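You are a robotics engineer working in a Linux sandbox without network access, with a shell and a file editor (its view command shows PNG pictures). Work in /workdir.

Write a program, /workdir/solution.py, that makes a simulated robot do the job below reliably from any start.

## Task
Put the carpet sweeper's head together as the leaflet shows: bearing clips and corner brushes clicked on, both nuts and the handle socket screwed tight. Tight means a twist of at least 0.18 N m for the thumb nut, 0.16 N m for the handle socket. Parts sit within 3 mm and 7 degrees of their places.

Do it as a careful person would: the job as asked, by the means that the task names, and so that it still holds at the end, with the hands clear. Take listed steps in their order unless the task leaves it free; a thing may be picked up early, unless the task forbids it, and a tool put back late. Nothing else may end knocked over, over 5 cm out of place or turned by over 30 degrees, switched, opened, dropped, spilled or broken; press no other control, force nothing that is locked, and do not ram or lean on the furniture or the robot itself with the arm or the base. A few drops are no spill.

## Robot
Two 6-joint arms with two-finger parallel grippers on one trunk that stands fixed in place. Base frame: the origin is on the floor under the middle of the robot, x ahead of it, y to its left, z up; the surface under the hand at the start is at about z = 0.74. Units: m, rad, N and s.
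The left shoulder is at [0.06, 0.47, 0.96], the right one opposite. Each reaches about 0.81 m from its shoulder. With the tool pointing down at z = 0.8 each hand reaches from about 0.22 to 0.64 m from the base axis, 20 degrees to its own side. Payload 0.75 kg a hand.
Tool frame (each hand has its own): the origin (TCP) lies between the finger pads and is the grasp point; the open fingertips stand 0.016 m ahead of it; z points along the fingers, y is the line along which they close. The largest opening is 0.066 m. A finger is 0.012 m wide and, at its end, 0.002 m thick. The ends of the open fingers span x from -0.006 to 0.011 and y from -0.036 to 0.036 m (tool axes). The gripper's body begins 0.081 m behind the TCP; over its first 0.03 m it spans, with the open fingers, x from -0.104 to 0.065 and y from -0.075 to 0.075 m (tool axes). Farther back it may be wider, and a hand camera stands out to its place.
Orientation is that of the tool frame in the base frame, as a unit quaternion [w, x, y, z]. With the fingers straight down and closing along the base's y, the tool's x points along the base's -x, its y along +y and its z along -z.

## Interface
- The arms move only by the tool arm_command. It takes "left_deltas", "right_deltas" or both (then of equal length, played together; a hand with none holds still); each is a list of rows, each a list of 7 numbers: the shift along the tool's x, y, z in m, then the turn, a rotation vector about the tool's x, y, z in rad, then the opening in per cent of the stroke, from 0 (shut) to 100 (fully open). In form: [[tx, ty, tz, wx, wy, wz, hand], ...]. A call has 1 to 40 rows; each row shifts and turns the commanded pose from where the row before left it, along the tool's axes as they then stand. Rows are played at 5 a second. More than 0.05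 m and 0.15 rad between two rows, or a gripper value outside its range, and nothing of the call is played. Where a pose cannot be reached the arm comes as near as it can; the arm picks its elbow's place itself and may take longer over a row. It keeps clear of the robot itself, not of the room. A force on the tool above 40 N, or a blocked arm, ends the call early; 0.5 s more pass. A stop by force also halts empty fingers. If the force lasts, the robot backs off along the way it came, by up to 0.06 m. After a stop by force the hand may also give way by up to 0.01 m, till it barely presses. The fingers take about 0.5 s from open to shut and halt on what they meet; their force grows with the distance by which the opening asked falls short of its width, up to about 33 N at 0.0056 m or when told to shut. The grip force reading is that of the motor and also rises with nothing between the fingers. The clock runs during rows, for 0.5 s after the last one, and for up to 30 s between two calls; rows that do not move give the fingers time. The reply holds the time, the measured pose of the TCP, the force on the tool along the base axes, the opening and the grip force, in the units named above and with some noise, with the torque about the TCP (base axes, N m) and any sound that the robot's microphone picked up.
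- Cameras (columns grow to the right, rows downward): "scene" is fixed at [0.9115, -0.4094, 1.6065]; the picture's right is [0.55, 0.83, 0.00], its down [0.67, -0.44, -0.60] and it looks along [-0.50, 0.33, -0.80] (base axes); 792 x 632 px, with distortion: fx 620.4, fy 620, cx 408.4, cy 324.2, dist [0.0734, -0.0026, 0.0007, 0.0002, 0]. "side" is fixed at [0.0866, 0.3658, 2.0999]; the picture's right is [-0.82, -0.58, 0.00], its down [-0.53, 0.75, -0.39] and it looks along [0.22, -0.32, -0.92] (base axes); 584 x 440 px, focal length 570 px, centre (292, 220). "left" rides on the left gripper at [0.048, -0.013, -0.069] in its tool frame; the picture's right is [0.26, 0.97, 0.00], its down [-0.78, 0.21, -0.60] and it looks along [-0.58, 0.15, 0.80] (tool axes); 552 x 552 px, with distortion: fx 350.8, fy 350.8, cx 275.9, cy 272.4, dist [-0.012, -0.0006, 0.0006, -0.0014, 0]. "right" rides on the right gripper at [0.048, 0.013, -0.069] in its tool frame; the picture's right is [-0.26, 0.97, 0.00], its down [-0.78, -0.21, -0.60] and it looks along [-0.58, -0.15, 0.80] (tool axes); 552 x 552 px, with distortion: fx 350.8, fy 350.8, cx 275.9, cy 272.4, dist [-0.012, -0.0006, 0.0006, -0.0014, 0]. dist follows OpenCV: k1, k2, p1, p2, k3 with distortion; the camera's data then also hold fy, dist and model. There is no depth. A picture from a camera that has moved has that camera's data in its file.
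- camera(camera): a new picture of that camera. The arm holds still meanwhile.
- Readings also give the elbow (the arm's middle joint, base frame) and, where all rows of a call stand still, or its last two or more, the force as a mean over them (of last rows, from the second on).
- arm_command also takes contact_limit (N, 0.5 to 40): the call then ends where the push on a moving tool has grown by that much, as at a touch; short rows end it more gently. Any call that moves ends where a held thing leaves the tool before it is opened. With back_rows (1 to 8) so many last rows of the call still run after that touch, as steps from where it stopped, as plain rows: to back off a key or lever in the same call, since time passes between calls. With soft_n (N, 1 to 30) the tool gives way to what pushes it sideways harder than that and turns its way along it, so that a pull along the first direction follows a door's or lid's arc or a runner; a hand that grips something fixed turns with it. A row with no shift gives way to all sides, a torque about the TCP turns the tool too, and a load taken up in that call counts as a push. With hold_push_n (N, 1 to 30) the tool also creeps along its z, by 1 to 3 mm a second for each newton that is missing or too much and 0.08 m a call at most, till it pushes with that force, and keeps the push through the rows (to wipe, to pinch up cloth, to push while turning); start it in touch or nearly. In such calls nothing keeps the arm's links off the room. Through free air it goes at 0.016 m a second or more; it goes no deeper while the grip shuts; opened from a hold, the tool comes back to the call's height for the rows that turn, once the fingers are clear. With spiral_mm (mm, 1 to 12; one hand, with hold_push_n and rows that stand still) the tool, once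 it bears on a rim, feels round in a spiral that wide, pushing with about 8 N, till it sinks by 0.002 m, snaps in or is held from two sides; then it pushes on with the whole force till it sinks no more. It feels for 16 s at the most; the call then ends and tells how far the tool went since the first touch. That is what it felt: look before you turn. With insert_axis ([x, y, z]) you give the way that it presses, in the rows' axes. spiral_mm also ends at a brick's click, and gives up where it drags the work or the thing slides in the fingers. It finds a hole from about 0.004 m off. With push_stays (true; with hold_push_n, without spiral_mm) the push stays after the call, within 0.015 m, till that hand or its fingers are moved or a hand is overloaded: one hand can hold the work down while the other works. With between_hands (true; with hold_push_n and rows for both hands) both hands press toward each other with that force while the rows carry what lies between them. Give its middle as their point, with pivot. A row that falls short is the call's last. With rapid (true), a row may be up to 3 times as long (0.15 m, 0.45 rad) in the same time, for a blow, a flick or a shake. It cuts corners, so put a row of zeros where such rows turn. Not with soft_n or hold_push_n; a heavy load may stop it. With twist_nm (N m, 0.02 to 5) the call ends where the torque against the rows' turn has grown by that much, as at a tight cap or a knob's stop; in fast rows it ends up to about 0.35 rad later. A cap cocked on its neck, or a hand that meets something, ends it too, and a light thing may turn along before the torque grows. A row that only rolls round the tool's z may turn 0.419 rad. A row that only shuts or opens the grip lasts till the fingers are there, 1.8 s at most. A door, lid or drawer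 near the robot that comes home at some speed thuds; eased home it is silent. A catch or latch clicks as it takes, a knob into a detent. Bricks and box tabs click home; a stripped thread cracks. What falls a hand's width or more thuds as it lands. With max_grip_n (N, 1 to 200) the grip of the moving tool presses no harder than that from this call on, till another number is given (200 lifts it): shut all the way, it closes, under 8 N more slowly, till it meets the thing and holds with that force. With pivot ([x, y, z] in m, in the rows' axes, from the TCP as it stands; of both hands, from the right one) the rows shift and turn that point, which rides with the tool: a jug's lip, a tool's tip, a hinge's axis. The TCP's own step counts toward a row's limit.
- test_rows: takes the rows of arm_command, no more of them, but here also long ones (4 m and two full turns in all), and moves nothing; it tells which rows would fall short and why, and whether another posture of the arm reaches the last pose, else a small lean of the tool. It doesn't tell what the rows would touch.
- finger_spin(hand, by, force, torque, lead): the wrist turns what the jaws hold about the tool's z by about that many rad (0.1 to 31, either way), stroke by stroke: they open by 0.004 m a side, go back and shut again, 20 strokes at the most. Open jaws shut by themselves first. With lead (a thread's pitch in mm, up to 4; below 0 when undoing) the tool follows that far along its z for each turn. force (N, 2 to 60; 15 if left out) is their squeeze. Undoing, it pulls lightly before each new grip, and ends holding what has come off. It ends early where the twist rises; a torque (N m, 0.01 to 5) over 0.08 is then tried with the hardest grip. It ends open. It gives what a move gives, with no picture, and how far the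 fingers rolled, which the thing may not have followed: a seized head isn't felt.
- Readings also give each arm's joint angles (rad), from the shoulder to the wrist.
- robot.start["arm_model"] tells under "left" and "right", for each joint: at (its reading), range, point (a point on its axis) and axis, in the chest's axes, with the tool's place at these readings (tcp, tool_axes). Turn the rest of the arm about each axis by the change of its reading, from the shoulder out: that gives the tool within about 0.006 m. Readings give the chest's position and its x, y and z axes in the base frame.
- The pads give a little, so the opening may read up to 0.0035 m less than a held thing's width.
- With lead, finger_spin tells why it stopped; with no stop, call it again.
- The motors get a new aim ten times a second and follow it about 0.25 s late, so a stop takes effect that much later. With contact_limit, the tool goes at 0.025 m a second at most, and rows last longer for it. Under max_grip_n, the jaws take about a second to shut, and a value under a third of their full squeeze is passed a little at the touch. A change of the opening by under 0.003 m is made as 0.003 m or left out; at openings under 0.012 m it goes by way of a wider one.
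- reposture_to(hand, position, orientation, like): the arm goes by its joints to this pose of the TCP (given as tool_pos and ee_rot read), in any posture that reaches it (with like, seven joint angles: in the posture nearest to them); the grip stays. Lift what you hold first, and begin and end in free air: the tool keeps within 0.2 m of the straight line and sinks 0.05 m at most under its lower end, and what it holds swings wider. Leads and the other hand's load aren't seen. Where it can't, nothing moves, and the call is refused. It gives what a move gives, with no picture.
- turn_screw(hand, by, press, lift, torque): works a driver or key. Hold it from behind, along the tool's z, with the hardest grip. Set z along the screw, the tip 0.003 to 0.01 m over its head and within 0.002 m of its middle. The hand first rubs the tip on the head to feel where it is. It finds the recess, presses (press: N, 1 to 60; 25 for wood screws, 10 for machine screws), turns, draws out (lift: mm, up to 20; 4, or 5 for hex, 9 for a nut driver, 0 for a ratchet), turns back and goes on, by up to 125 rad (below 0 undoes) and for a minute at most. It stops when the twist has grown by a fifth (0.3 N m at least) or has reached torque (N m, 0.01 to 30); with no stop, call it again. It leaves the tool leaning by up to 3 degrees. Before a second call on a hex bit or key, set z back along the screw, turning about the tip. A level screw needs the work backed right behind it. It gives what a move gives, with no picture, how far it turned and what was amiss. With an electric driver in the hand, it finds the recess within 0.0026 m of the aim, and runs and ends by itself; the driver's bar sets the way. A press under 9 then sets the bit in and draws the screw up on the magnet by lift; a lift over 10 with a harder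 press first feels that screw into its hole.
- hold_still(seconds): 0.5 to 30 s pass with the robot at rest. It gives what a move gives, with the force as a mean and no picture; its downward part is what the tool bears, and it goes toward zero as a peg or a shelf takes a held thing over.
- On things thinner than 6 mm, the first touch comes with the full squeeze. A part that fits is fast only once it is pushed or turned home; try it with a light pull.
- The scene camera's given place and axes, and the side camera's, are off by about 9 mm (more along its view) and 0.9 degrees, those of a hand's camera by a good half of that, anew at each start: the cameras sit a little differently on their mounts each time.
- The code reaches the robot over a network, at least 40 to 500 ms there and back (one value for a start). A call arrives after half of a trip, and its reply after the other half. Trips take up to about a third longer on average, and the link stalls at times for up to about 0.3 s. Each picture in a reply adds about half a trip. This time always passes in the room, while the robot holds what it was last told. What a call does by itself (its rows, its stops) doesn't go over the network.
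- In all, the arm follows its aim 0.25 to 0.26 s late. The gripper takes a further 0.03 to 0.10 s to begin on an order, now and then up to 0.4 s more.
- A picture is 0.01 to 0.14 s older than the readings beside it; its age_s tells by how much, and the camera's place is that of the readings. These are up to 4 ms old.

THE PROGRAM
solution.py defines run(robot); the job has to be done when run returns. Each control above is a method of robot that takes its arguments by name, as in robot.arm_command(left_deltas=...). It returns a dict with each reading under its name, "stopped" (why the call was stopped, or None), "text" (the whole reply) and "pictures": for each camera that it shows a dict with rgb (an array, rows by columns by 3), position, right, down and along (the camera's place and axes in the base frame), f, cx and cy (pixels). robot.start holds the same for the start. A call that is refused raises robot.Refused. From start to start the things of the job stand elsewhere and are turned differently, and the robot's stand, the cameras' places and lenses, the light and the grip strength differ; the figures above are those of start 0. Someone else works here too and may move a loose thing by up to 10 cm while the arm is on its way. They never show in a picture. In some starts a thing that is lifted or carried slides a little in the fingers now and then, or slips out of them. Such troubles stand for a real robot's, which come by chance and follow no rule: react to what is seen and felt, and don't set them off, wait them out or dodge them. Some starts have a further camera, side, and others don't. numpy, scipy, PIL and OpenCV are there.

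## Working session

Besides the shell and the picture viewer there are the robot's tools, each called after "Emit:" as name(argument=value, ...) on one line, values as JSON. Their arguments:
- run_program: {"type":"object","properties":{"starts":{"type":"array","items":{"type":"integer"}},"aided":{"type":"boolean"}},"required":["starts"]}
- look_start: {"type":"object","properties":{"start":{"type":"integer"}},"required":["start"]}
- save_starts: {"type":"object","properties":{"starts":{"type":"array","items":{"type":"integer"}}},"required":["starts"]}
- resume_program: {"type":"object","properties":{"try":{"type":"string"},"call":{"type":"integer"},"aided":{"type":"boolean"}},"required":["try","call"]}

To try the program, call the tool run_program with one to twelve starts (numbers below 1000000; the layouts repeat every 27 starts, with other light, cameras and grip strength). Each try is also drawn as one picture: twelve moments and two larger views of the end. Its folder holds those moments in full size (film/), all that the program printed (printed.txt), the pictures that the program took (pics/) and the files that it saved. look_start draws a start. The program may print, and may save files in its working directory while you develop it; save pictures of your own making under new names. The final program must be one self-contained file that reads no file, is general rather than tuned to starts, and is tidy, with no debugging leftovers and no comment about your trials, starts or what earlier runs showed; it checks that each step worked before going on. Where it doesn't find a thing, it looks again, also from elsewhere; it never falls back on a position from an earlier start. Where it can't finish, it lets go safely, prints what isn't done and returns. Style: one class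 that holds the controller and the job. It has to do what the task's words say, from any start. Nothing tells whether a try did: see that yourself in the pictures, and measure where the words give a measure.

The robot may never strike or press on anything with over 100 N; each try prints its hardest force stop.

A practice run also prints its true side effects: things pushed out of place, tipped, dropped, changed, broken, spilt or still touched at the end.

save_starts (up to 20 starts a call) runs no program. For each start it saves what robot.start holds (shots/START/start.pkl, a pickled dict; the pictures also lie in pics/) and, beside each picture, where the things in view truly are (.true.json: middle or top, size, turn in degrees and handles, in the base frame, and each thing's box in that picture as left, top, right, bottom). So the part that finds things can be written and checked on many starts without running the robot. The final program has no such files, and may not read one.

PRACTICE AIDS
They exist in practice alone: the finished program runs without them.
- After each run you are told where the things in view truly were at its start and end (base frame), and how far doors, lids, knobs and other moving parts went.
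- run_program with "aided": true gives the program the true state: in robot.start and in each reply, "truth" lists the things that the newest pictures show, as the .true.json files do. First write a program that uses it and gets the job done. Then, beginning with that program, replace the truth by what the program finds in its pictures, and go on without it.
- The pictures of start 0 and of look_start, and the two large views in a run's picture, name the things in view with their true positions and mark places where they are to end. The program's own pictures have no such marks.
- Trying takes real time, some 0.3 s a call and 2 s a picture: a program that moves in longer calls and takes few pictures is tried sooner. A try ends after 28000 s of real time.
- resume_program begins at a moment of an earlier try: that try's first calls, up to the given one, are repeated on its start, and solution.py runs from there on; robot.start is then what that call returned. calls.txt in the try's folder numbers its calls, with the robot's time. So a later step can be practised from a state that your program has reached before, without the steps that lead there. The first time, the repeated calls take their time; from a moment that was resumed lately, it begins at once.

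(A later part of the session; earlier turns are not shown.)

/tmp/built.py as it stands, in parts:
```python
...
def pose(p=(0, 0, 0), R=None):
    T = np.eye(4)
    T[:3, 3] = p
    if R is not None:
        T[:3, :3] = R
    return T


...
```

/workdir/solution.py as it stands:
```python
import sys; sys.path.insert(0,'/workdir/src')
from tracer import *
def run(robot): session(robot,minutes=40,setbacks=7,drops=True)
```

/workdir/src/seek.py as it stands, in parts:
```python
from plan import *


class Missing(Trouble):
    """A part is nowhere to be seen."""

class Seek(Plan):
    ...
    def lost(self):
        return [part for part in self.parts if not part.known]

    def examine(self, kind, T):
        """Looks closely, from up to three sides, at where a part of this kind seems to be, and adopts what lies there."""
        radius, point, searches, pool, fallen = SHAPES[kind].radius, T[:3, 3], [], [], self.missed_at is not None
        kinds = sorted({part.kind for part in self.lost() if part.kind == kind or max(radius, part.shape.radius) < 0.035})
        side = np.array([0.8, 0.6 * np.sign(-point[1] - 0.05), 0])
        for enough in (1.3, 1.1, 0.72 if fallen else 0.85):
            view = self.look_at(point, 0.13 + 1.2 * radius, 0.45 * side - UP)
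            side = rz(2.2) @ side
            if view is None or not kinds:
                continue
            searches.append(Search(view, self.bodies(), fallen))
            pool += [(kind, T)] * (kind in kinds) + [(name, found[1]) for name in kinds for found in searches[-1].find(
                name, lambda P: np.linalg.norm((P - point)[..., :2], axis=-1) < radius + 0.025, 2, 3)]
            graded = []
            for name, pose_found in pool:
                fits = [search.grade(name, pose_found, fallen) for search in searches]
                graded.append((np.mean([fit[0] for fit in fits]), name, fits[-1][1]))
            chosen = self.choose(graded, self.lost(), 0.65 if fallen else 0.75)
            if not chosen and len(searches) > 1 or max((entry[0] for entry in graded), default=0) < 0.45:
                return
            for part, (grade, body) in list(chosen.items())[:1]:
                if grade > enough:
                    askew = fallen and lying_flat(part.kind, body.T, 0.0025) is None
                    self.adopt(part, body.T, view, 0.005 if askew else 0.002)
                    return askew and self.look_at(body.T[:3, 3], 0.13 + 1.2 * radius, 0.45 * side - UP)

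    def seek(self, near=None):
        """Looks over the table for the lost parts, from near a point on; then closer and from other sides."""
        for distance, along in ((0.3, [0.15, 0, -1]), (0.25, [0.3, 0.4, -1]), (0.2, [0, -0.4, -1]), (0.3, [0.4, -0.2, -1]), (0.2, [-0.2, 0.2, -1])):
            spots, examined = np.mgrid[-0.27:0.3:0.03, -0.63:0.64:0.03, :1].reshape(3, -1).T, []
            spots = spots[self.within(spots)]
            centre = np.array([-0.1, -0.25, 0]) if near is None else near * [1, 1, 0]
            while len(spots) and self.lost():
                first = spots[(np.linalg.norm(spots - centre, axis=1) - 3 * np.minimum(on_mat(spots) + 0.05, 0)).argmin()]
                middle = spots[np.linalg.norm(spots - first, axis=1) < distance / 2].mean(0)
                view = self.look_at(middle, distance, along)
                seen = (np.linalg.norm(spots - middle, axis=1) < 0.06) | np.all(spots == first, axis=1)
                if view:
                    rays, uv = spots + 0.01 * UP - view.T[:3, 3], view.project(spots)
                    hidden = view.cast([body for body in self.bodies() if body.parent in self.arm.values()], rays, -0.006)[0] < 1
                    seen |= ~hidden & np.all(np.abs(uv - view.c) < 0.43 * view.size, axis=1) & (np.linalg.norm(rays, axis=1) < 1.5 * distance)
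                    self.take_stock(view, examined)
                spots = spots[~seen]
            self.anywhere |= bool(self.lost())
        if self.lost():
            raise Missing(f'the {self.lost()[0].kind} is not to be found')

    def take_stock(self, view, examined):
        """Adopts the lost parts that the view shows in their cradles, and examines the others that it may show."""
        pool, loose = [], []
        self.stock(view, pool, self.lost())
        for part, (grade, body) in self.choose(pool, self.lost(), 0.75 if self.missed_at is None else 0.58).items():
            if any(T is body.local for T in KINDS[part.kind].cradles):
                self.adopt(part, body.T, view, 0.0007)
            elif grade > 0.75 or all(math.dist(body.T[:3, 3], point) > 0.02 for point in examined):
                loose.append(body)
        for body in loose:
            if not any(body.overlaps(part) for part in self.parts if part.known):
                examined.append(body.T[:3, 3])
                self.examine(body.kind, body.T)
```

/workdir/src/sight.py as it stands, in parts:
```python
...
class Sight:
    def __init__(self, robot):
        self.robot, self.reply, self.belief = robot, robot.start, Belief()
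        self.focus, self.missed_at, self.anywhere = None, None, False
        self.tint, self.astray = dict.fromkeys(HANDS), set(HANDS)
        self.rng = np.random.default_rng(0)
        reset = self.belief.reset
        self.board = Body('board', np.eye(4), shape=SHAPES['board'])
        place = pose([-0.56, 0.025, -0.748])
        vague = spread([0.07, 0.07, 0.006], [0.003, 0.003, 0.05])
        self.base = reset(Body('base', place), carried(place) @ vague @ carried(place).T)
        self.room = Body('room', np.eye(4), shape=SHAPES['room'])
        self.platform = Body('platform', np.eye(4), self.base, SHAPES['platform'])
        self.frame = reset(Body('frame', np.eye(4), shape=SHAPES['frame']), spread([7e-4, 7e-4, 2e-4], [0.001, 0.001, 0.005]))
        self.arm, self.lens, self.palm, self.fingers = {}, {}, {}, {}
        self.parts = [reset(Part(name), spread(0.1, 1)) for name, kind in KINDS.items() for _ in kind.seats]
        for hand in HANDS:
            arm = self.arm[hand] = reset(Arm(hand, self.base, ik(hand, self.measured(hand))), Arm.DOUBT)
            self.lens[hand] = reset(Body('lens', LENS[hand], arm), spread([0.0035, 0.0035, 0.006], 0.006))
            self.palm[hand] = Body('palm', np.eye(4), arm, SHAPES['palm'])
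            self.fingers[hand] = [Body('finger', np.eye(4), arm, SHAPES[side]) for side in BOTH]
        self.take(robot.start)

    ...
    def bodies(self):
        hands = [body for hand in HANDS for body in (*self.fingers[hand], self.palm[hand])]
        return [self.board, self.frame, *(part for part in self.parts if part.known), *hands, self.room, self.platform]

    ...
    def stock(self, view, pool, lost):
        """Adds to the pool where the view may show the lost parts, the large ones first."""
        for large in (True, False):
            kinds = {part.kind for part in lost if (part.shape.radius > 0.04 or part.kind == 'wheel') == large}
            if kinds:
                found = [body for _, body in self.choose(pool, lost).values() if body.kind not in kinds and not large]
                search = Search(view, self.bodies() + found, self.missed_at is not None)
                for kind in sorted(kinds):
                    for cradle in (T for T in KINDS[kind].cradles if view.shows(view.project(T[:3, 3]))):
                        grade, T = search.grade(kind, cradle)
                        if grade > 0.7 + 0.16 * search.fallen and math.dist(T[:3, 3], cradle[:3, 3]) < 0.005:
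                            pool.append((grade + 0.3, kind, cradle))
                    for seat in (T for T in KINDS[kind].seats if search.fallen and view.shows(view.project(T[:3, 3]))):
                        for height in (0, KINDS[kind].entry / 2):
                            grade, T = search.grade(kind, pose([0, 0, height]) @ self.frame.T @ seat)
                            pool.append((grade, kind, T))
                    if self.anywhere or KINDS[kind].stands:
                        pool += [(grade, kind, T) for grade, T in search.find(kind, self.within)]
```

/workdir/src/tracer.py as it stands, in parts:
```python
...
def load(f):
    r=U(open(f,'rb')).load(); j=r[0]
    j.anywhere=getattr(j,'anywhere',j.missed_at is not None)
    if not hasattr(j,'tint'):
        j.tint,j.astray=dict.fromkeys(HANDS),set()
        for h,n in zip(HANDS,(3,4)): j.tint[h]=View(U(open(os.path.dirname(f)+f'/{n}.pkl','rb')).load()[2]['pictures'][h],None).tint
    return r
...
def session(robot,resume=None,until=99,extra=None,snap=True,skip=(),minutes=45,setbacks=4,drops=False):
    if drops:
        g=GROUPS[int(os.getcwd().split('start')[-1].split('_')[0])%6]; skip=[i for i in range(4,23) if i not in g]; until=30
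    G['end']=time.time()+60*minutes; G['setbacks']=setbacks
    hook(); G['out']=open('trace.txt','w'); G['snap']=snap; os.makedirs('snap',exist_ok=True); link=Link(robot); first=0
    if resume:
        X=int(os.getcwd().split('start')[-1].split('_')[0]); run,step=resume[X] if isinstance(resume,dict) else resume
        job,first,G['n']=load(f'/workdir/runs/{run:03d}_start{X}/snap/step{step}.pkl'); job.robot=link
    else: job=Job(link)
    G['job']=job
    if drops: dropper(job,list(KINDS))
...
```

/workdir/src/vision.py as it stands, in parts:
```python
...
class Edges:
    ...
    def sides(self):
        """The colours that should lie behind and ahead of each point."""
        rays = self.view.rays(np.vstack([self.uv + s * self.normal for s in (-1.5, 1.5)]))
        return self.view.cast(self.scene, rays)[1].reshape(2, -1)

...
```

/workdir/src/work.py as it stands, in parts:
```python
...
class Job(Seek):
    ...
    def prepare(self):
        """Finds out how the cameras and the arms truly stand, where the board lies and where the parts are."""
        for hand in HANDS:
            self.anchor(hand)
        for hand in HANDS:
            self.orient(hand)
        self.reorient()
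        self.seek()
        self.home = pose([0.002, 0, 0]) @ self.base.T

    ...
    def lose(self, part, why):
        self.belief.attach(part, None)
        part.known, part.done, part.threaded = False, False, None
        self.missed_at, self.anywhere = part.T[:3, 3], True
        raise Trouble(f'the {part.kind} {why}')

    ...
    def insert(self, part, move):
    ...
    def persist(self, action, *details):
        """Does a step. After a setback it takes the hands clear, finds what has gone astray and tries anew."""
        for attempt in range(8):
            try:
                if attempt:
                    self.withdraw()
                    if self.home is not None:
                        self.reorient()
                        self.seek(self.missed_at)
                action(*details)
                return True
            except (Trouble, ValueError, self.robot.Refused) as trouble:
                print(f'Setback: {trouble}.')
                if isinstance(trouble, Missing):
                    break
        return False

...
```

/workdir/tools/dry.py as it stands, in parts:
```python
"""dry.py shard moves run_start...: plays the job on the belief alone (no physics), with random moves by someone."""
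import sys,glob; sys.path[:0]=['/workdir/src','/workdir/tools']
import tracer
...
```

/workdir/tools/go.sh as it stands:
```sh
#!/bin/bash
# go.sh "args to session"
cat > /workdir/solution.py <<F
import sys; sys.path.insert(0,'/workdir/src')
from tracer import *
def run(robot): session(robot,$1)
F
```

```bash
cd /workdir; cat > /tmp/e8.py <<'E'
import sys,re; sys.path.insert(0,'/workdir/tools'); from sub import sub
sub('sight',"self.focus, self.missed_at, self.anywhere = None, None, False","self.focus, self.missed_at, self.anywhere, self.anyhow = None, None, False, False")
sub('sight',"self.bodies() + found, self.missed_at is not None)","self.bodies() + found, self.anyhow)")
sub('work',"self.missed_at, self.anywhere = part.T[:3, 3], True","self.missed_at, self.anywhere, self.anyhow = part.T[:3, 3], True, True")
sub('seek',"[], [], self.missed_at is not None","[], [], self.anyhow")
sub('seek',"0.75 if self.missed_at is None else 0.58","0.58 if self.anyhow else 0.75")
sub('seek','''    def seek(self, near=None):
        """Looks over the table for the lost parts, from near a point on; then closer and from other sides."""
        for distance, along in ((0.3, [0.15, 0, -1]), (0.25, [0.3, 0.4, -1]), (0.2, [0, -0.4, -1]), (0.3, [0.4, -0.2, -1]), (0.2, [-0.2, 0.2, -1])):
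''','''    def seek(self):
        """Looks over the table for the lost parts; then from other sides, anywhere and in any pose."""
        centre = np.array([-0.1, -0.25, 0]) if self.missed_at is None else self.missed_at * [1, 1, 0]
        for number, (distance, along) in enumerate(SWEEPS):
            if not self.lost():
                return
            self.anywhere, self.anyhow = self.anywhere or number > 0, self.anyhow or number > 2
''')
sub('seek','''            centre = np.array([-0.1, -0.25, 0]) if near is None else near * [1, 1, 0]
''','')
sub('seek','''            self.anywhere |= bool(self.lost())
''','')
sub('seek','''from plan import *

''','''from plan import *

SWEEPS = (0.3, [0.15, 0, -1]), (0.25, [0.3, 0.4, -1]), (0.2, [0, -0.4, -1]), (0.3, [0.4, -0.2, -1]), (0.2, [-0.2, 0.2, -1])

''')
sub('work',"self.seek(self.missed_at)","self.seek()")
sub('tracer',"j.anywhere=getattr(j,'anywhere',j.missed_at is not None)","j.anywhere=getattr(j,'anywhere',j.missed_at is not None); j.anyhow=getattr(j,'anyhow',j.anywhere)")
sub('tracer',"""    if drops:
        g=""","""    if isinstance(drops,(tuple,list)): drops=int(os.getcwd().split('start')[-1].split('_')[0]) in drops
    if drops:
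        g=""")
E
python /tmp/e8.py; cat tools/dry.py | head -60; timeout 400 python tools/dry.py 0 0 1 3 2>&1 | tail -5 | cut -c1-250
```

```text
"""dry.py shard moves run_start...: plays the job on the belief alone (no physics), with random moves by someone."""
import sys,glob; sys.path[:0]=['/workdir/src','/workdir/tools']
import tracer
from tracer import *
def setq(s,hand,q):
    T=fk(hand,q); s.reply=dict(s.reply,text='',stopped=None); s.reply[hand+'_tool_pos']=T[:3,3]; s.reply[hand+'_ee_rot']=np.roll(Rotation.from_matrix(T[:3,:3]).as_quat(),1)
    s.reply[hand+'_width']=s.held if s.opening[hand]==0 and s.load(hand) else s.opening[hand]
    s.goal[hand]=s.aim[hand]=q; s.take(s.reply)
def drive(s,paths,**k):
    for h,p in paths.items():
        assert not np.isnan(p).any(),'nan path'
        setq(s,h,p[-1])
    return True
Job.drive=drive; Job.anchor=lambda s,h:None; Job.see=lambda s,h:None; Job.recognise=lambda *a:None; Job.look_at=lambda *a:None; Job.click=lambda s,*a:True; Job.seek=lambda s,n=None:None
def grip(s,h,o,**k):
    s.opening[h]=o; s.reply[h+'_width']=o or s.want; return s.reply[h+'_width']
Job.grip=grip
def stroke(s,p,firm):
    h,g,w=p.threaded[:3]; s.grip(h,w+.014); p.local=p.threaded.seat; s.shift(h,raised(p.T@g,.012)); return False
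Job.stroke=stroke
def confirm(s,p,seat,t=0): p.done=True; p.local=seat
Job.confirm=confirm
pick=Job.pick; LOG=[]
def pk(s,p,m):
    s.want=m.width; p.support=None; s.n+=1
    if s.n in s.events and KINDS[p.kind].stands:
        for _ in range(300):
            d=s.dice.uniform(.04,.1); a=s.dice.uniform(0,7); T=pose(p.T[:3,3]+[d*math.cos(a),d*math.sin(a),0],rz(s.dice.uniform(-.5,.5))@p.T[:3,:3])
            T=p.shape.resting(T[:3,:3],[*T[:2,3],0]); b=Body('',raised(T,.012),shape=p.shape)
            if on_mat(T[:3,3])>.003 and all(Body('',T,shape=p.shape).apart(o,.004)>=.004 for o in s.fixed() if o not in (p,s.board,s.room)) and b.apart(s.board,.011)>.0105:
                p.local=T; LOG.append(f'MOVED {p.kind}{mm(T)[:2].round()}'); raise Trouble('moved')
    LOG.append(p.kind[0]+p.kind[-1]); pick(s,p,m)
Job.pick=pk
drag=Job.drag
def dg(s,goal):
    if math.dist(inv(s.base.T)[:2,3],inv(goal)[:2,3])>=.02: LOG.append('DRAG')
    drag(s,goal)
Job.drag=dg
cw=Job.clear_way
def c(s,p,seat): LOG.append(f'CLEAR({p.kind})'); cw(s,p,seat)
Job.clear_way=c
class R:
    class Refused(Exception): pass
import builtins,work
work.print=lambda t:LOG.append(t) if 'moved' not in t else None
def play(f,moves,seed):
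    j=load(f)[0]; j.robot=R; j.halt=None; j.n=0; j.dice=np.random.default_rng(seed); j.rng=np.random.default_rng(seed); j.events=set(j.dice.choice(32,moves,replace=False)+1); j.want=.02; LOG.clear(); t=time.process_time()
    ok=all(j.persist(*st) for st in list(j.steps())[1:])
    if not ok: dump(j,f'/workdir/v/dry_{f.split("start")[1].split("/")[0]}_{seed}.pkl')
    else: j.finish()
    print(f.split('start')[1].split('/')[0],seed,'OK' if ok else 'FAIL',j.n,'picks %.0fs'%(time.process_time()-t),*[l for l in LOG if len(l)>2][:14],flush=True)
if __name__=='__main__':
    L={}
    for f in sorted(glob.glob('/workdir/runs/0[3-9]*/snap/step1.pkl')):
        s=int(f.split('start')[1].split('/')[0].split('_')[0])
        if '036_start112' not in f and (len(sys.argv)<5 or str(s) in sys.argv[4:]): L[s%27]=f
    for f in list(L.values())[int(sys.argv[1])::2]: play(f,int(sys.argv[2]),int(sys.argv[3]))
```

```bash
cd /workdir; (timeout 300 python tools/dry.py 0 1 1 110 102 103 104 2>&1 | tail -5 | cut -c1-250) & timeout 300 python tools/dry.py 1 1 1 110 102 103 104 2>&1 | tail -5 | cut -c1-250; wait; tools/go.sh "minutes=40,setbacks=6,drops=(102,108,103,107,109,112)"
```

```text
    ~~~~^^^^^^^^
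  File "/workdir/src/work.py", line 343, in drag
    if not self.see(hand).placed:
           ^^^^^^^^^^^^^^^^^^^^^
AttributeError: 'NoneType' object has no attribute 'placed'
    ~~~~^^^^^^^^
  File "/workdir/src/work.py", line 343, in drag
    if not self.see(hand).placed:
           ^^^^^^^^^^^^^^^^^^^^^
AttributeError: 'NoneType' object has no attribute 'placed'
```

```bash
cd /workdir; sed -i 's/Job.see=lambda s,h:None/Job.see=lambda s,h:type("V",(),dict(placed=True))/' tools/dry.py; (timeout 300 python tools/dry.py 0 1 1 110 102 103 104 2>&1 | tail -5 | cut -c1-250) & timeout 300 python tools/dry.py 1 1 1 110 102 103 104 2>&1 | tail -5 | cut -c1-250; wait
```

```text
103 1 OK 30 picks 40s DRAG DRAG
110 1 OK 29 picks 28s DRAG MOVED pan[-195.  351.] DRAG
102 1 OK 30 picks 54s DRAG DRAG
104 1 OK 32 picks 32s DRAG CLEAR(pan) DRAG
```

Emit:
run_program(starts=[110,102,108,103,107,109,112,201,202,203,204,205], aided=true)

```text
start 110: the program ran to its end; ended at 1589 s after 1014 calls; force stops 0; side effects: none; picture: runs/039_start110/film.png
truly, at the start (base frame, m): brush roller middle [0.67, -0.335, 0.773], turned 0.0 degrees; sweeper wheel middle [0.579, -0.245, 0.773], turned 0.0 degrees; sweeper wheel middle [0.579, -0.303, 0.773], turned 0.0 degrees; fluff pan middle [0.472, 0.315, 0.771], turned -90.0 degrees; brush comb middle [0.465, 0.135, 0.771], turned -90.0 degrees; sweeper wheel middle [0.579, -0.361, 0.773], turned 0.0 degrees; sweeper wheel middle [0.579, -0.419, 0.773], turned 0.0 degrees; fluff pan middle [0.356, 0.354, 0.768], turned -95.0 degrees; brush comb middle [0.405, 0.135, 0.771], turned -90.0 degrees; sweeper hood middle [0.62, 0.275, 0.772], turned -90.0 degrees; handle yoke middle [0.465, -0.085,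 0.775], turned 0.0 degrees; bearing clip middle [0.49, -0.255, 0.762], turned -90.0 degrees; corner brush middle [0.457, -0.387, 0.759], turned 38.0 degrees; thumb nut middle [0.363, -0.063, 0.751], turned 83.0 degrees; bearing clip middle [0.471, -0.228, 0.752], turned 77.0 degrees; corner brush middle [0.417, -0.46, 0.759], turned 13.0 degrees
truly, at the end (base frame, m): brush roller middle [0.613, -0.028, 0.775], turned -1.0 degrees; sweeper wheel middle [0.646, 0.058, 0.775], turned -1.0 degrees; sweeper wheel middle [0.582, 0.058, 0.775], turned -1.0 degrees; fluff pan middle [0.561, -0.027, 0.783], turned 90.0 degrees; brush comb middle [0.64, -0.028, 0.785], turned -91.0 degrees; sweeper wheel middle [0.644, -0.112, 0.775], turned -1.0 degrees; sweeper wheel middle [0.58, -0.112, 0.775], turned -1.0 degrees; fluff pan middle [0.663, -0.028, 0.783], turned -91.0 degrees; brush comb middle [0.587, -0.028, 0.785], turned -91.0 degrees; sweeper hood middle [0.613, -0.026, 0.799], turned 89.0 degrees; handle yoke middle [0.612, -0.027, 0.841], turned 89.0 degrees; bearing clip middle [0.614, 0.045, 0.79], turned -91.0 degrees; corner brush middle [0.532, -0.153, 0.774], turned 52.0 degrees; thumb nut middle [0.693, -0.028, 0.839], turned -159.0 degrees; corner brush middle [0.535, 0.101, 0.774], turned -46.0 degrees; thumb nut middle [0.533, -0.026, 0.839], turned 106.0 degrees

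start 102: the program ran to its end; ended at 695 s after 388 calls; force stops 0; side effects: none; picture: runs/039_start102/film.png
truly, at the start (base frame, m): brush roller middle [0.67, -0.285, 0.773], turned 0.0 degrees; sweeper wheel middle [0.579, -0.195, 0.773], turned 0.0 degrees; sweeper wheel middle [0.579, -0.253, 0.773], turned 0.0 degrees; fluff pan middle [0.472, 0.365, 0.771], turned -90.0 degrees; brush comb middle [0.465, 0.185, 0.771], turned -90.0 degrees; sweeper wheel middle [0.579, -0.311, 0.773], turned 0.0 degrees; sweeper wheel middle [0.579, -0.369, 0.773], turned 0.0 degrees; fluff pan middle [0.402, 0.365, 0.771], turned -90.0 degrees; brush comb middle [0.405, 0.185, 0.771], turned -90.0 degrees; sweeper hood middle [0.62, 0.325, 0.772], turned -90.0 degrees; handle yoke middle [0.465, -0.035, 0.775], turned 0.0 degrees; bearing clip middle [0.484, -0.23, 0.752], turned -34.0 degrees; corner brush middle [0.39, -0.292, 0.759], turned -70.0 degrees; thumb nut middle [0.361, 0.003, 0.749], turned 79.0 degrees; bearing clip middle [0.724, -0.259, 0.752], turned -106.0 degrees; corner brush middle [0.503, -0.307, 0.759], turned -155.0 degrees
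truly, at the end (base frame, m): brush roller middle [0.455, -0.151, 0.775], turned -7.0 degrees; sweeper wheel middle [0.4, -0.364, 0.773], turned -7.0 degrees; sweeper wheel middle [0.393, -0.421, 0.773], turned -7.0 degrees; fluff pan middle [0.358, 0.205, 0.771], turned -97.0 degrees; brush comb middle [0.33, 0.027, 0.771], turned -97.0 degrees; sweeper wheel middle [0.386, -0.479, 0.773], turned -7.0 degrees; sweeper wheel middle [0.379, -0.536, 0.773], turned -7.0 degrees; fluff pan middle [0.288, 0.213, 0.771], turned -97.0 degrees; brush comb middle [0.27, 0.034, 0.771], turned -97.0 degrees; sweeper hood middle [0.5, 0.148, 0.772], turned -97.0 degrees; handle yoke middle [0.304, -0.191, 0.775], turned -7.0 degrees; bearing clip middle [0.446, -0.22, 0.79], turned 83.0 degrees; corner brush middle [0.328, -0.329, 0.759], turned -89.0 degrees; thumb nut middle [0.404, -0.314, 0.755], turned -77.0 degrees; bearing clip middle [0.463, -0.078, 0.79], turned -96.0 degrees; corner brush middle [0.311, -0.466, 0.759], turned -161.0 degrees
Setback: dropped.
Setback: dropped.
Setback: dropped.

start 108: the program ran to its end; ended at 1059 s after 635 calls; force stops 0; side effects: none; picture: runs/039_start108/film.png
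truly, at the start (base frame, m): brush roller middle [0.62, -0.335, 0.773], turned 0.0 degrees; sweeper wheel middle [0.529, -0.245, 0.773], turned 0.0 degrees; sweeper wheel middle [0.529, -0.303, 0.773], turned 0.0 degrees; fluff pan middle [0.422, 0.353, 0.771], turned -74.0 degrees; brush comb middle [0.415, 0.135, 0.771], turned -90.0 degrees; sweeper wheel middle [0.529, -0.361, 0.773], turned 0.0 degrees; sweeper wheel middle [0.529, -0.419, 0.773], turned 0.0 degrees; fluff pan middle [0.352, 0.315, 0.771], turned -90.0 degrees; brush comb middle [0.355, 0.135, 0.771], turned -90.0 degrees; sweeper hood middle [0.57, 0.275, 0.772], turned -90.0 degrees; handle yoke middle [0.415, -0.085, 0.775], turned 0.0 degrees; bearing clip middle [0.4, -0.324, 0.752], turned -68.0 degrees; corner brush middle [0.381, -0.243, 0.759], turned -104.0 degrees; thumb nut middle [0.314, 0.085, 0.752], turned 154.0 degrees; bearing clip middle [0.453, -0.189, 0.752], turned 113.0 degrees; corner brush middle [0.392, -0.46, 0.759], turned 90.0 degrees
truly, at the end (base frame, m): brush roller middle [0.555, -0.025, 0.775], turned -180.0 degrees; sweeper wheel middle [0.527, -0.244, 0.773], turned 0.0 degrees; sweeper wheel middle [0.527, -0.302, 0.773], turned 0.0 degrees; fluff pan middle [0.416, 0.353, 0.771], turned -74.0 degrees; brush comb middle [0.41, 0.135, 0.771], turned -90.0 degrees; sweeper wheel middle [0.528, -0.36, 0.773], turned 0.0 degrees; sweeper wheel middle [0.528, -0.418, 0.773], turned 0.0 degrees; fluff pan middle [0.393, 0.245, 0.771], turned 0.0 degrees; brush comb middle [0.35, 0.134, 0.771], turned -90.0 degrees; sweeper hood middle [0.565, 0.276, 0.772], turned -90.0 degrees; handle yoke middle [0.412, -0.085, 0.775], turned 0.0 degrees; bearing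 clip middle [0.563, -0.254, 0.752], turned -55.0 degrees; corner brush middle [0.379, -0.243, 0.759], turned -104.0 degrees; thumb nut middle [0.363, -0.082, 0.755], turned -109.0 degrees; bearing clip middle [0.555, 0.047, 0.79], turned 91.0 degrees; corner brush middle [0.452, -0.267, 0.759], turned 15.0 degrees
Setback: dropped.
Setback: dropped.
Setback: dropped.
Setback: no way to bring the clip to its seat.
Setback: no way to bring the clip to its seat.
Setback: no way to bring the clip to its seat.
Setback: no way to bring the clip to its seat.
Setback: no way to bring the clip to its seat.

start 103: the program ran to its end; ended at 1104 s after 703 calls; force stops 0; side effects: sweep board is still touched; picture: runs/039_start103/film.png
truly, at the start (base frame, m): brush roller middle [0.62, -0.285, 0.773], turned 0.0 degrees; sweeper wheel middle [0.529, -0.195, 0.773], turned 0.0 degrees; sweeper wheel middle [0.529, -0.253, 0.773], turned 0.0 degrees; fluff pan middle [0.432, 0.421, 0.771], turned 83.0 degrees; brush comb middle [0.415, 0.185, 0.771], turned -90.0 degrees; sweeper wheel middle [0.529, -0.311, 0.773], turned 0.0 degrees; sweeper wheel middle [0.529, -0.369, 0.773], turned 0.0 degrees; fluff pan middle [0.334, 0.354, 0.771], turned 58.0 degrees; brush comb middle [0.355, 0.185, 0.771], turned -90.0 degrees; sweeper hood middle [0.57, 0.325, 0.772], turned -90.0 degrees; handle yoke middle [0.415, -0.035, 0.775], turned 0.0 degrees; bearing clip middle [0.471, -0.219, 0.752], turned -47.0 degrees; corner brush middle [0.354, -0.281, 0.759], turned 113.0 degrees; thumb nut middle [0.311, 0.18, 0.749], turned 140.0 degrees; bearing clip middle [0.471, -0.254, 0.752], turned -58.0 degrees; corner brush middle [0.371, -0.364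, 0.759], turned 133.0 degrees
truly, at the end (base frame, m): brush roller middle [0.475, -0.463, 0.773], turned -7.0 degrees; sweeper wheel middle [0.494, -0.067, 0.775], turned 173.0 degrees; sweeper wheel middle [0.431, -0.059, 0.775], turned -7.0 degrees; fluff pan middle [0.492, 0.006, 0.771], turned 173.0 degrees; brush comb middle [0.325, 0.029, 0.771], turned -97.0 degrees; sweeper wheel middle [0.472, -0.236, 0.775], turned -7.0 degrees; sweeper wheel middle [0.429, -0.475, 0.763], turned 134.0 degrees; fluff pan middle [0.322, 0.132, 0.771], turned 173.0 degrees; brush comb middle [0.265, 0.036, 0.771], turned -97.0 degrees; sweeper hood middle [0.497, 0.149, 0.772], turned -97.0 degrees; handle yoke middle [0.3, -0.19, 0.775], turned -7.0 degrees; bearing clip middle [0.334, -0.38, 0.752], turned -61.0 degrees; corner brush middle [0.283, -0.331, 0.759], turned -30.0 degrees; thumb nut middle [0.29, -0.074, 0.755], turned -44.0 degrees; bearing clip middle [0.33, -0.414, 0.752], turned -71.0 degrees; corner brush middle [0.295, -0.51, 0.759], turned 66.0 degrees
Setback: dropped.
Setback: dropped.
Setback: dropped.
Setback: dropped.
Setback: no way to bring the wheel to its seat.
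Setback: no way to bring the wheel to its seat.
Setback: no way to bring the wheel to its seat.
Setback: no way to bring the wheel to its seat.
Setback: no way to bring the wheel to its seat.

start 107: the program ran to its end; ended at 1082 s after 717 calls; force stops 0; side effects: none; picture: runs/039_start107/film.png
truly, at the start (base frame, m): brush roller middle [0.62, -0.335, 0.773], turned 0.0 degrees; sweeper wheel middle [0.529, -0.245, 0.773], turned 0.0 degrees; sweeper wheel middle [0.529, -0.303, 0.773], turned 0.0 degrees; fluff pan middle [0.422, 0.315, 0.771], turned -90.0 degrees; brush comb middle [0.415, 0.135, 0.771], turned -90.0 degrees; sweeper wheel middle [0.529, -0.361, 0.773], turned 0.0 degrees; sweeper wheel middle [0.529, -0.419, 0.773], turned 0.0 degrees; fluff pan middle [0.352, 0.315, 0.771], turned -90.0 degrees; brush comb middle [0.355, 0.135, 0.771], turned -90.0 degrees; sweeper hood middle [0.585, 0.307, 0.772], turned 95.0 degrees; handle yoke middle [0.415, -0.085, 0.775], turned 0.0 degrees; bearing clip middle [0.423, -0.308, 0.752], turned -42.0 degrees; corner brush middle [0.357, -0.191, 0.759], turned -1.0 degrees; thumb nut middle [0.301, 0.036, 0.747], turned -31.0 degrees; bearing clip middle [0.478, -0.268, 0.752], turned -25.0 degrees; corner brush middle [0.465, -0.402, 0.759], turned 5.0 degrees
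truly, at the end (base frame, m): brush roller middle [0.532, -0.515, 0.773], turned -1.0 degrees; sweeper wheel middle [0.54, -0.389, 0.763], turned -103.0 degrees; sweeper wheel middle [0.442, -0.479, 0.773], turned -1.0 degrees; fluff pan middle [0.526, -0.202, 0.783], turned -91.0 degrees; brush comb middle [0.333, -0.039, 0.771], turned -91.0 degrees; sweeper wheel middle [0.441, -0.537, 0.773], turned -1.0 degrees; sweeper wheel middle [0.44, -0.595, 0.773], turned -1.0 degrees; fluff pan middle [0.273, 0.142, 0.771], turned -91.0 degrees; brush comb middle [0.273, -0.038, 0.771], turned -91.0 degrees; sweeper hood middle [0.506, 0.13, 0.772], turned 94.0 degrees; handle yoke middle [0.326, -0.26, 0.775], turned -4.0 degrees; bearing clip middle [0.335, -0.483, 0.752], turned -44.0 degrees; corner brush middle [0.398, -0.073, 0.775], turned -139.0 degrees; thumb nut middle [0.512, -0.371, 0.755], turned -4.0 degrees; bearing clip middle [0.474, -0.273, 0.79], turned 89.0 degrees; corner brush middle [0.376, -0.577, 0.759], turned 4.0 degrees
Setback: dropped.
Setback: dropped.
Setback: no way to bring the wheel to its seat.
Setback: no way to bring the wheel to its seat.
Setback: no way to bring the wheel to its seat.
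Setback: no way to bring the wheel to its seat.
Setback: no way to bring the wheel to its seat.
Setback: dropped.
Setback: dropped.
Setback: the brush lies otherwise than it seemed.

start 109: the program ran to its end; ended at 1680 s after 830 calls; force stops 0; side effects: none; picture: runs/039_start109/film.png
truly, at the start (base frame, m): brush roller middle [0.62, -0.285, 0.773], turned 0.0 degrees; sweeper wheel middle [0.529, -0.195, 0.773], turned 0.0 degrees; sweeper wheel middle [0.529, -0.253, 0.773], turned 0.0 degrees; fluff pan middle [0.36, 0.315, 0.771], turned -180.0 degrees; brush comb middle [0.415, 0.185, 0.771], turned -90.0 degrees; sweeper wheel middle [0.529, -0.311, 0.773], turned 0.0 degrees; sweeper wheel middle [0.529, -0.369, 0.773], turned 0.0 degrees; fluff pan middle [0.363, 0.452, 0.771], turned 97.0 degrees; brush comb middle [0.355, 0.185, 0.771], turned -90.0 degrees; sweeper hood middle [0.57, 0.325, 0.772], turned -90.0 degrees; handle yoke middle [0.415, -0.035, 0.775], turned 0.0 degrees; bearing clip middle [0.672, -0.258, 0.752], turned 76.0 degrees; corner brush middle [0.31, -0.235, 0.756], turned -77.0 degrees; thumb nut middle [0.438, 0.088, 0.755], turned 11.0 degrees; bearing clip middle [0.438, -0.209, 0.752], turned 159.0 degrees; corner brush middle [0.455, -0.349, 0.759], turned 84.0 degrees
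truly, at the end (base frame, m): brush roller middle [0.462, -0.463, 0.773], turned -8.0 degrees; sweeper wheel middle [0.489, -0.066, 0.775], turned -8.0 degrees; sweeper wheel middle [0.425, -0.058, 0.775], turned 172.0 degrees; fluff pan middle [0.313, 0.135, 0.771], turned 172.0 degrees; brush comb middle [0.324, 0.031, 0.771], turned -98.0 degrees; sweeper wheel middle [0.465, -0.236, 0.775], turned -8.0 degrees; sweeper wheel middle [0.401, -0.227, 0.775], turned -18.0 degrees; fluff pan middle [0.49, 0.006, 0.771], turned 172.0 degrees; brush comb middle [0.265, 0.039, 0.771], turned -98.0 degrees; sweeper hood middle [0.497, 0.148, 0.772], turned -98.0 degrees; handle yoke middle [0.294, -0.187, 0.775], turned -8.0 degrees; bearing clip middle [0.517, -0.443, 0.752], turned 72.0 degrees; corner brush middle [0.425, -0.312, 0.759], turned 99.0 degrees; thumb nut middle [0.333, -0.068, 0.755], turned 3.0 degrees; bearing clip middle [0.292, -0.362, 0.752], turned 152.0 degrees; corner brush middle [0.29, -0.503, 0.759], turned 76.0 degrees
Setback: dropped.
Setback: dropped.
Setback: dropped.
Setback: dropped.

start 112: the program ran to its end; ended at 1637 s after 886 calls; force stops 0; side effects: none; picture: runs/039_start112/film.png
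truly, at the start (base frame, m): brush roller middle [0.67, -0.285, 0.773], turned 0.0 degrees; sweeper wheel middle [0.579, -0.195, 0.773], turned 0.0 degrees; sweeper wheel middle [0.579, -0.253, 0.773], turned 0.0 degrees; fluff pan middle [0.46, 0.403, 0.771], turned 83.0 degrees; brush comb middle [0.465, 0.185, 0.771], turned -90.0 degrees; sweeper wheel middle [0.579, -0.311, 0.773], turned 0.0 degrees; sweeper wheel middle [0.579, -0.369, 0.773], turned 0.0 degrees; fluff pan middle [0.396, 0.356, 0.771], turned 87.0 degrees; brush comb middle [0.405, 0.185, 0.771], turned -90.0 degrees; sweeper hood middle [0.62, 0.325, 0.772], turned -90.0 degrees; handle yoke middle [0.465, -0.035, 0.775], turned 0.0 degrees; bearing clip middle [0.524, -0.143, 0.752], turned 12.0 degrees; corner brush middle [0.389, -0.191, 0.759], turned -169.0 degrees; thumb nut middle [0.361, -0.014, 0.749], turned -30.0 degrees; bearing clip middle [0.701, -0.137, 0.752], turned 133.0 degrees; corner brush middle [0.456, -0.358, 0.759], turned -178.0 degrees
truly, at the end (base frame, m): brush roller middle [0.483, -0.463, 0.773], turned -5.0 degrees; sweeper wheel middle [0.4, -0.366, 0.773], turned -5.0 degrees; sweeper wheel middle [0.395, -0.423, 0.773], turned -5.0 degrees; fluff pan middle [0.333, 0.24, 0.771], turned 78.0 degrees; brush comb middle [0.319, 0.023, 0.771], turned -95.0 degrees; sweeper wheel middle [0.39, -0.481, 0.773], turned -5.0 degrees; sweeper wheel middle [0.385, -0.539, 0.773], turned -5.0 degrees; fluff pan middle [0.265, 0.199, 0.771], turned 82.0 degrees; brush comb middle [0.259, 0.028, 0.771], turned -95.0 degrees; sweeper hood middle [0.451, -0.149, 0.8], turned -95.0 degrees; handle yoke middle [0.451, -0.15, 0.841], turned 84.0 degrees; bearing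 clip middle [0.35, -0.309, 0.752], turned 9.0 degrees; corner brush middle [0.324, -0.389, 0.759], turned 140.0 degrees; thumb nut middle [0.28, -0.337, 0.755], turned -34.0 degrees; bearing clip middle [0.527, -0.318, 0.752], turned 135.0 degrees; corner brush middle [0.312, -0.524, 0.759], turned 114.0 degrees
Setback: dropped.
Setback: dropped.
Setback: dropped.
Setback: the nut is not to be found.
Setback: dropped.

start 201: the program ran to its end; ended at 1711 s after 1015 calls; force stops 0; side effects: sweep socket is still touched; picture: runs/039_start201/film.png
truly, at the start (base frame, m): brush roller middle [0.62, -0.335, 0.773], turned 0.0 degrees; sweeper wheel middle [0.529, -0.245, 0.773], turned 0.0 degrees; sweeper wheel middle [0.529, -0.303, 0.773], turned 0.0 degrees; fluff pan middle [0.422, 0.315, 0.771], turned -90.0 degrees; brush comb middle [0.415, 0.135, 0.771], turned -90.0 degrees; sweeper wheel middle [0.529, -0.361, 0.773], turned 0.0 degrees; sweeper wheel middle [0.529, -0.419, 0.773], turned 0.0 degrees; fluff pan middle [0.327, 0.346, 0.771], turned 97.0 degrees; brush comb middle [0.355, 0.135, 0.771], turned -90.0 degrees; sweeper hood middle [0.573, 0.317, 0.772], turned 9.0 degrees; handle yoke middle [0.415, -0.085, 0.775], turned 0.0 degrees; bearing clip middle [0.409, -0.208, 0.752], turned -137.0 degrees; corner brush middle [0.343, -0.426, 0.759], turned -116.0 degrees; thumb nut middle [0.344, -0.022, 0.755], turned 158.0 degrees; bearing clip middle [0.472, -0.315, 0.752], turned 1.0 degrees; corner brush middle [0.327, -0.222, 0.759], turned -39.0 degrees
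truly, at the end (base frame, m): brush roller middle [0.475, -0.196, 0.775], turned 1.0 degrees; sweeper wheel middle [0.506, -0.11, 0.775], turned 1.0 degrees; sweeper wheel middle [0.442, -0.112, 0.775], turned 1.0 degrees; fluff pan middle [0.424, -0.197, 0.783], turned -89.0 degrees; brush comb middle [0.502, -0.195, 0.785], turned -89.0 degrees; sweeper wheel middle [0.509, -0.281, 0.775], turned 1.0 degrees; sweeper wheel middle [0.444, -0.281, 0.775], turned 1.0 degrees; fluff pan middle [0.525, -0.196, 0.783], turned 91.0 degrees; brush comb middle [0.449, -0.197, 0.785], turned -89.0 degrees; sweeper hood middle [0.474, -0.196, 0.799], turned -89.0 degrees; handle yoke middle [0.475, -0.196, 0.841], turned 91.0 degrees; corner brush middle [0.393, -0.07, 0.774], turned -61.0 degrees; thumb nut middle [0.395, -0.197, 0.839], turned 151.0 degrees; corner brush middle [0.397, -0.324, 0.774], turned 58.0 degrees; thumb nut middle [0.555, -0.195, 0.839], turned 128.0 degrees; handle socket middle [0.475, -0.196, 0.884], turned -154.0 degrees

start 202: the program ran to its end; ended at 1676 s after 860 calls; force stops 0; side effects: sweep nut1 is still touched; picture: runs/039_start202/film.png
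truly, at the start (base frame, m): brush roller middle [0.67, -0.335, 0.773], turned 0.0 degrees; sweeper wheel middle [0.58, -0.245, 0.773], turned 0.0 degrees; sweeper wheel middle [0.58, -0.303, 0.773], turned 0.0 degrees; fluff pan middle [0.47, 0.289, 0.771], turned 79.0 degrees; brush comb middle [0.465, 0.135, 0.771], turned -90.0 degrees; sweeper wheel middle [0.58, -0.361, 0.773], turned 0.0 degrees; sweeper wheel middle [0.58, -0.419, 0.773], turned 0.0 degrees; fluff pan middle [0.381, 0.29, 0.771], turned 106.0 degrees; brush comb middle [0.405, 0.135, 0.771], turned -90.0 degrees; sweeper hood middle [0.62, 0.275, 0.772], turned -90.0 degrees; handle yoke middle [0.465, -0.085, 0.775], turned 0.0 degrees; bearing clip middle [0.634, -0.219, 0.752], turned -55.0 degrees; corner brush middle [0.415, -0.275, 0.759], turned -90.0 degrees; thumb nut middle [0.363, 0.055, 0.751], turned -56.0 degrees; bearing clip middle [0.491, -0.216, 0.752], turned -74.0 degrees; corner brush middle [0.505, -0.425, 0.759], turned 65.0 degrees
truly, at the end (base frame, m): brush roller middle [0.481, -0.194, 0.775], turned 0.0 degrees; sweeper wheel middle [0.513, -0.109, 0.775], turned 0.0 degrees; sweeper wheel middle [0.449, -0.109, 0.775], turned 0.0 degrees; fluff pan middle [0.429, -0.194, 0.783], turned -90.0 degrees; brush comb middle [0.509, -0.195, 0.785], turned -90.0 degrees; sweeper wheel middle [0.513, -0.279, 0.775], turned 0.0 degrees; sweeper wheel middle [0.449, -0.279, 0.775], turned 0.0 degrees; fluff pan middle [0.532, -0.194, 0.783], turned 90.0 degrees; brush comb middle [0.455, -0.193, 0.785], turned -90.0 degrees; sweeper hood middle [0.481, -0.195, 0.799], turned -90.0 degrees; handle yoke middle [0.48, -0.195, 0.841], turned 90.0 degrees; bearing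 clip middle [0.481, -0.266, 0.79], turned 91.0 degrees; corner brush middle [0.401, -0.067, 0.774], turned -31.0 degrees; thumb nut middle [0.561, -0.194, 0.839], turned 48.0 degrees; corner brush middle [0.401, -0.321, 0.774], turned 99.0 degrees; thumb nut middle [0.401, -0.194, 0.839], turned -147.0 degrees

start 203: the program ran to its end; ended at 1577 s after 1002 calls; force stops 0; side effects: none; picture: runs/039_start203/film.png
truly, at the start (base frame, m): brush roller middle [0.62, -0.335, 0.773], turned 0.0 degrees; sweeper wheel middle [0.529, -0.245, 0.773], turned 0.0 degrees; sweeper wheel middle [0.529, -0.303, 0.773], turned 0.0 degrees; fluff pan middle [0.464, 0.243, 0.771], turned -90.0 degrees; brush comb middle [0.415, 0.135, 0.771], turned -90.0 degrees; sweeper wheel middle [0.529, -0.361, 0.773], turned 0.0 degrees; sweeper wheel middle [0.529, -0.419, 0.773], turned 0.0 degrees; fluff pan middle [0.346, 0.412, 0.771], turned 98.0 degrees; brush comb middle [0.355, 0.135, 0.771], turned -90.0 degrees; sweeper hood middle [0.608, 0.319, 0.772], turned -95.0 degrees; handle yoke middle [0.415, -0.085, 0.775], turned 0.0 degrees; bearing clip middle [0.404, -0.314, 0.752], turned 70.0 degrees; corner brush middle [0.429, -0.417, 0.759], turned 146.0 degrees; thumb nut middle [0.303, 0.065, 0.747], turned -58.0 degrees; bearing clip middle [0.652, -0.182, 0.752], turned -3.0 degrees; corner brush middle [0.329, -0.44, 0.759], turned -136.0 degrees
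truly, at the end (base frame, m): brush roller middle [0.556, -0.025, 0.775], turned 0.0 degrees; sweeper wheel middle [0.589, 0.059, 0.775], turned 0.0 degrees; sweeper wheel middle [0.525, 0.059, 0.775], turned 0.0 degrees; fluff pan middle [0.608, -0.026, 0.783], turned -90.0 degrees; brush comb middle [0.584, -0.026, 0.785], turned -90.0 degrees; sweeper wheel middle [0.588, -0.111, 0.775], turned 0.0 degrees; sweeper wheel middle [0.524, -0.11, 0.775], turned -1.0 degrees; fluff pan middle [0.506, -0.026, 0.783], turned 90.0 degrees; brush comb middle [0.53, -0.026, 0.785], turned -90.0 degrees; sweeper hood middle [0.556, -0.027, 0.799], turned -90.0 degrees; handle yoke middle [0.556, -0.026, 0.841], turned 90.0 degrees; bearing clip middle [0.556, -0.097, 0.79], turned 90.0 degrees; corner brush middle [0.476, -0.152, 0.774], turned -156.0 degrees; thumb nut middle [0.476, -0.025, 0.839], turned 0.0 degrees; bearing clip middle [0.557, 0.046, 0.79], turned 90.0 degrees; corner brush middle [0.477, 0.102, 0.774], turned -17.0 degrees

start 204: the program ran to its end; ended at 797 s after 471 calls; force stops 0; side effects: none; picture: runs/039_start204/film.png
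truly, at the start (base frame, m): brush roller middle [0.62, -0.285, 0.773], turned 0.0 degrees; sweeper wheel middle [0.529, -0.195, 0.773], turned 0.0 degrees; sweeper wheel middle [0.529, -0.253, 0.773], turned 0.0 degrees; fluff pan middle [0.422, 0.365, 0.771], turned -90.0 degrees; brush comb middle [0.415, 0.185, 0.771], turned -90.0 degrees; sweeper wheel middle [0.529, -0.311, 0.773], turned 0.0 degrees; sweeper wheel middle [0.529, -0.369, 0.773], turned 0.0 degrees; fluff pan middle [0.3, 0.354, 0.763], turned 91.0 degrees; brush comb middle [0.355, 0.185, 0.771], turned -90.0 degrees; sweeper hood middle [0.57, 0.325, 0.772], turned -90.0 degrees; handle yoke middle [0.415, -0.035, 0.775], turned 0.0 degrees; bearing clip middle [0.52, -0.143, 0.752], turned -120.0 degrees; corner brush middle [0.36, -0.19, 0.759], turned 39.0 degrees; thumb nut middle [0.301, 0.065, 0.747], turned -33.0 degrees; bearing clip middle [0.577, -0.156, 0.752], turned -50.0 degrees; corner brush middle [0.391, -0.368, 0.759], turned 86.0 degrees
truly, at the end (base frame, m): brush roller middle [0.619, -0.286, 0.773], turned 0.0 degrees; sweeper wheel middle [0.528, -0.197, 0.773], turned 0.0 degrees; sweeper wheel middle [0.528, -0.255, 0.773], turned 0.0 degrees; fluff pan middle [0.42, 0.363, 0.771], turned -90.0 degrees; brush comb middle [0.412, 0.183, 0.771], turned -90.0 degrees; sweeper wheel middle [0.528, -0.313, 0.773], turned 0.0 degrees; sweeper wheel middle [0.529, -0.371, 0.773], turned 0.0 degrees; fluff pan middle [0.564, 0.189, 0.771], turned 180.0 degrees; brush comb middle [0.352, 0.183, 0.771], turned -90.0 degrees; sweeper hood middle [0.568, 0.324, 0.772], turned -90.0 degrees; handle yoke middle [0.401, -0.145, 0.765], turned 44.0 degrees; bearing clip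 middle [0.519, -0.145, 0.752], turned -120.0 degrees; corner brush middle [0.421, -0.267, 0.759], turned -108.0 degrees; thumb nut middle [0.471, -0.153, 0.755], turned -45.0 degrees; bearing clip middle [0.576, -0.158, 0.752], turned -50.0 degrees; corner brush middle [0.397, -0.034, 0.759], turned 121.0 degrees
Setback: the roller lies otherwise than it seemed.
Setback: the roller lies otherwise than it seemed.
Setback: no way to bring the roller to its seat.
Setback: no way to bring the roller to its seat.
Setback: no way to bring the roller to its seat.
Setback: no way to bring the roller to its seat.

start 205: the program ran to its end; ended at 1484 s after 807 calls; force stops 0; side effects: sweep comb1 is still touched; picture: runs/039_start205/film.png
truly, at the start (base frame, m): brush roller middle [0.62, -0.335, 0.773], turned 0.0 degrees; sweeper wheel middle [0.529, -0.245, 0.773], turned 0.0 degrees; sweeper wheel middle [0.529, -0.303, 0.773], turned 0.0 degrees; fluff pan middle [0.422, 0.315, 0.771], turned -90.0 degrees; brush comb middle [0.415, 0.135, 0.771], turned -90.0 degrees; sweeper wheel middle [0.529, -0.361, 0.773], turned 0.0 degrees; sweeper wheel middle [0.529, -0.419, 0.773], turned 0.0 degrees; fluff pan middle [0.337, 0.321, 0.771], turned 56.0 degrees; brush comb middle [0.355, 0.135, 0.771], turned -90.0 degrees; sweeper hood middle [0.582, 0.248, 0.772], turned -81.0 degrees; handle yoke middle [0.415, -0.085, 0.775], turned 0.0 degrees; bearing clip middle [0.415, -0.303, 0.752], turned -2.0 degrees; corner brush middle [0.344, -0.108, 0.759], turned 94.0 degrees; thumb nut middle [0.301, 0.207, 0.747], turned -174.0 degrees; bearing clip middle [0.395, -0.219, 0.752], turned -11.0 degrees; corner brush middle [0.449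, -0.428, 0.759], turned -135.0 degrees
truly, at the end (base frame, m): brush roller middle [0.482, -0.201, 0.775], turned -2.0 degrees; sweeper wheel middle [0.515, -0.118, 0.775], turned -1.0 degrees; sweeper wheel middle [0.451, -0.116, 0.775], turned 0.0 degrees; fluff pan middle [0.532, -0.204, 0.783], turned -92.0 degrees; brush comb middle [0.508, -0.203, 0.785], turned -91.0 degrees; sweeper wheel middle [0.511, -0.288, 0.775], turned -1.0 degrees; sweeper wheel middle [0.447, -0.287, 0.778], turned 31.0 degrees; fluff pan middle [0.43, -0.201, 0.783], turned -91.0 degrees; brush comb middle [0.454, -0.215, 0.803], turned 89.0 degrees; sweeper hood middle [0.509, 0.071, 0.772], turned -82.0 degrees; handle yoke middle [0.335, -0.258, 0.775], turned -1.0 degrees; bearing clip middle [0.483, -0.13, 0.79], turned 89.0 degrees; corner brush middle [0.379, -0.393, 0.759], turned 4.0 degrees; thumb nut middle [0.289, -0.167, 0.755], turned 109.0 degrees; bearing clip middle [0.48, -0.273, 0.79], turned 89.0 degrees; corner brush middle [0.359, -0.539, 0.759], turned -133.0 degrees
Setback: the comb does not sit right.
Setback: the comb does not sit right.
Setback: the comb does not go in.
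Setback: the comb does not go in.
Setback: the comb does not go in.
Setback: the comb is not where it was.
```

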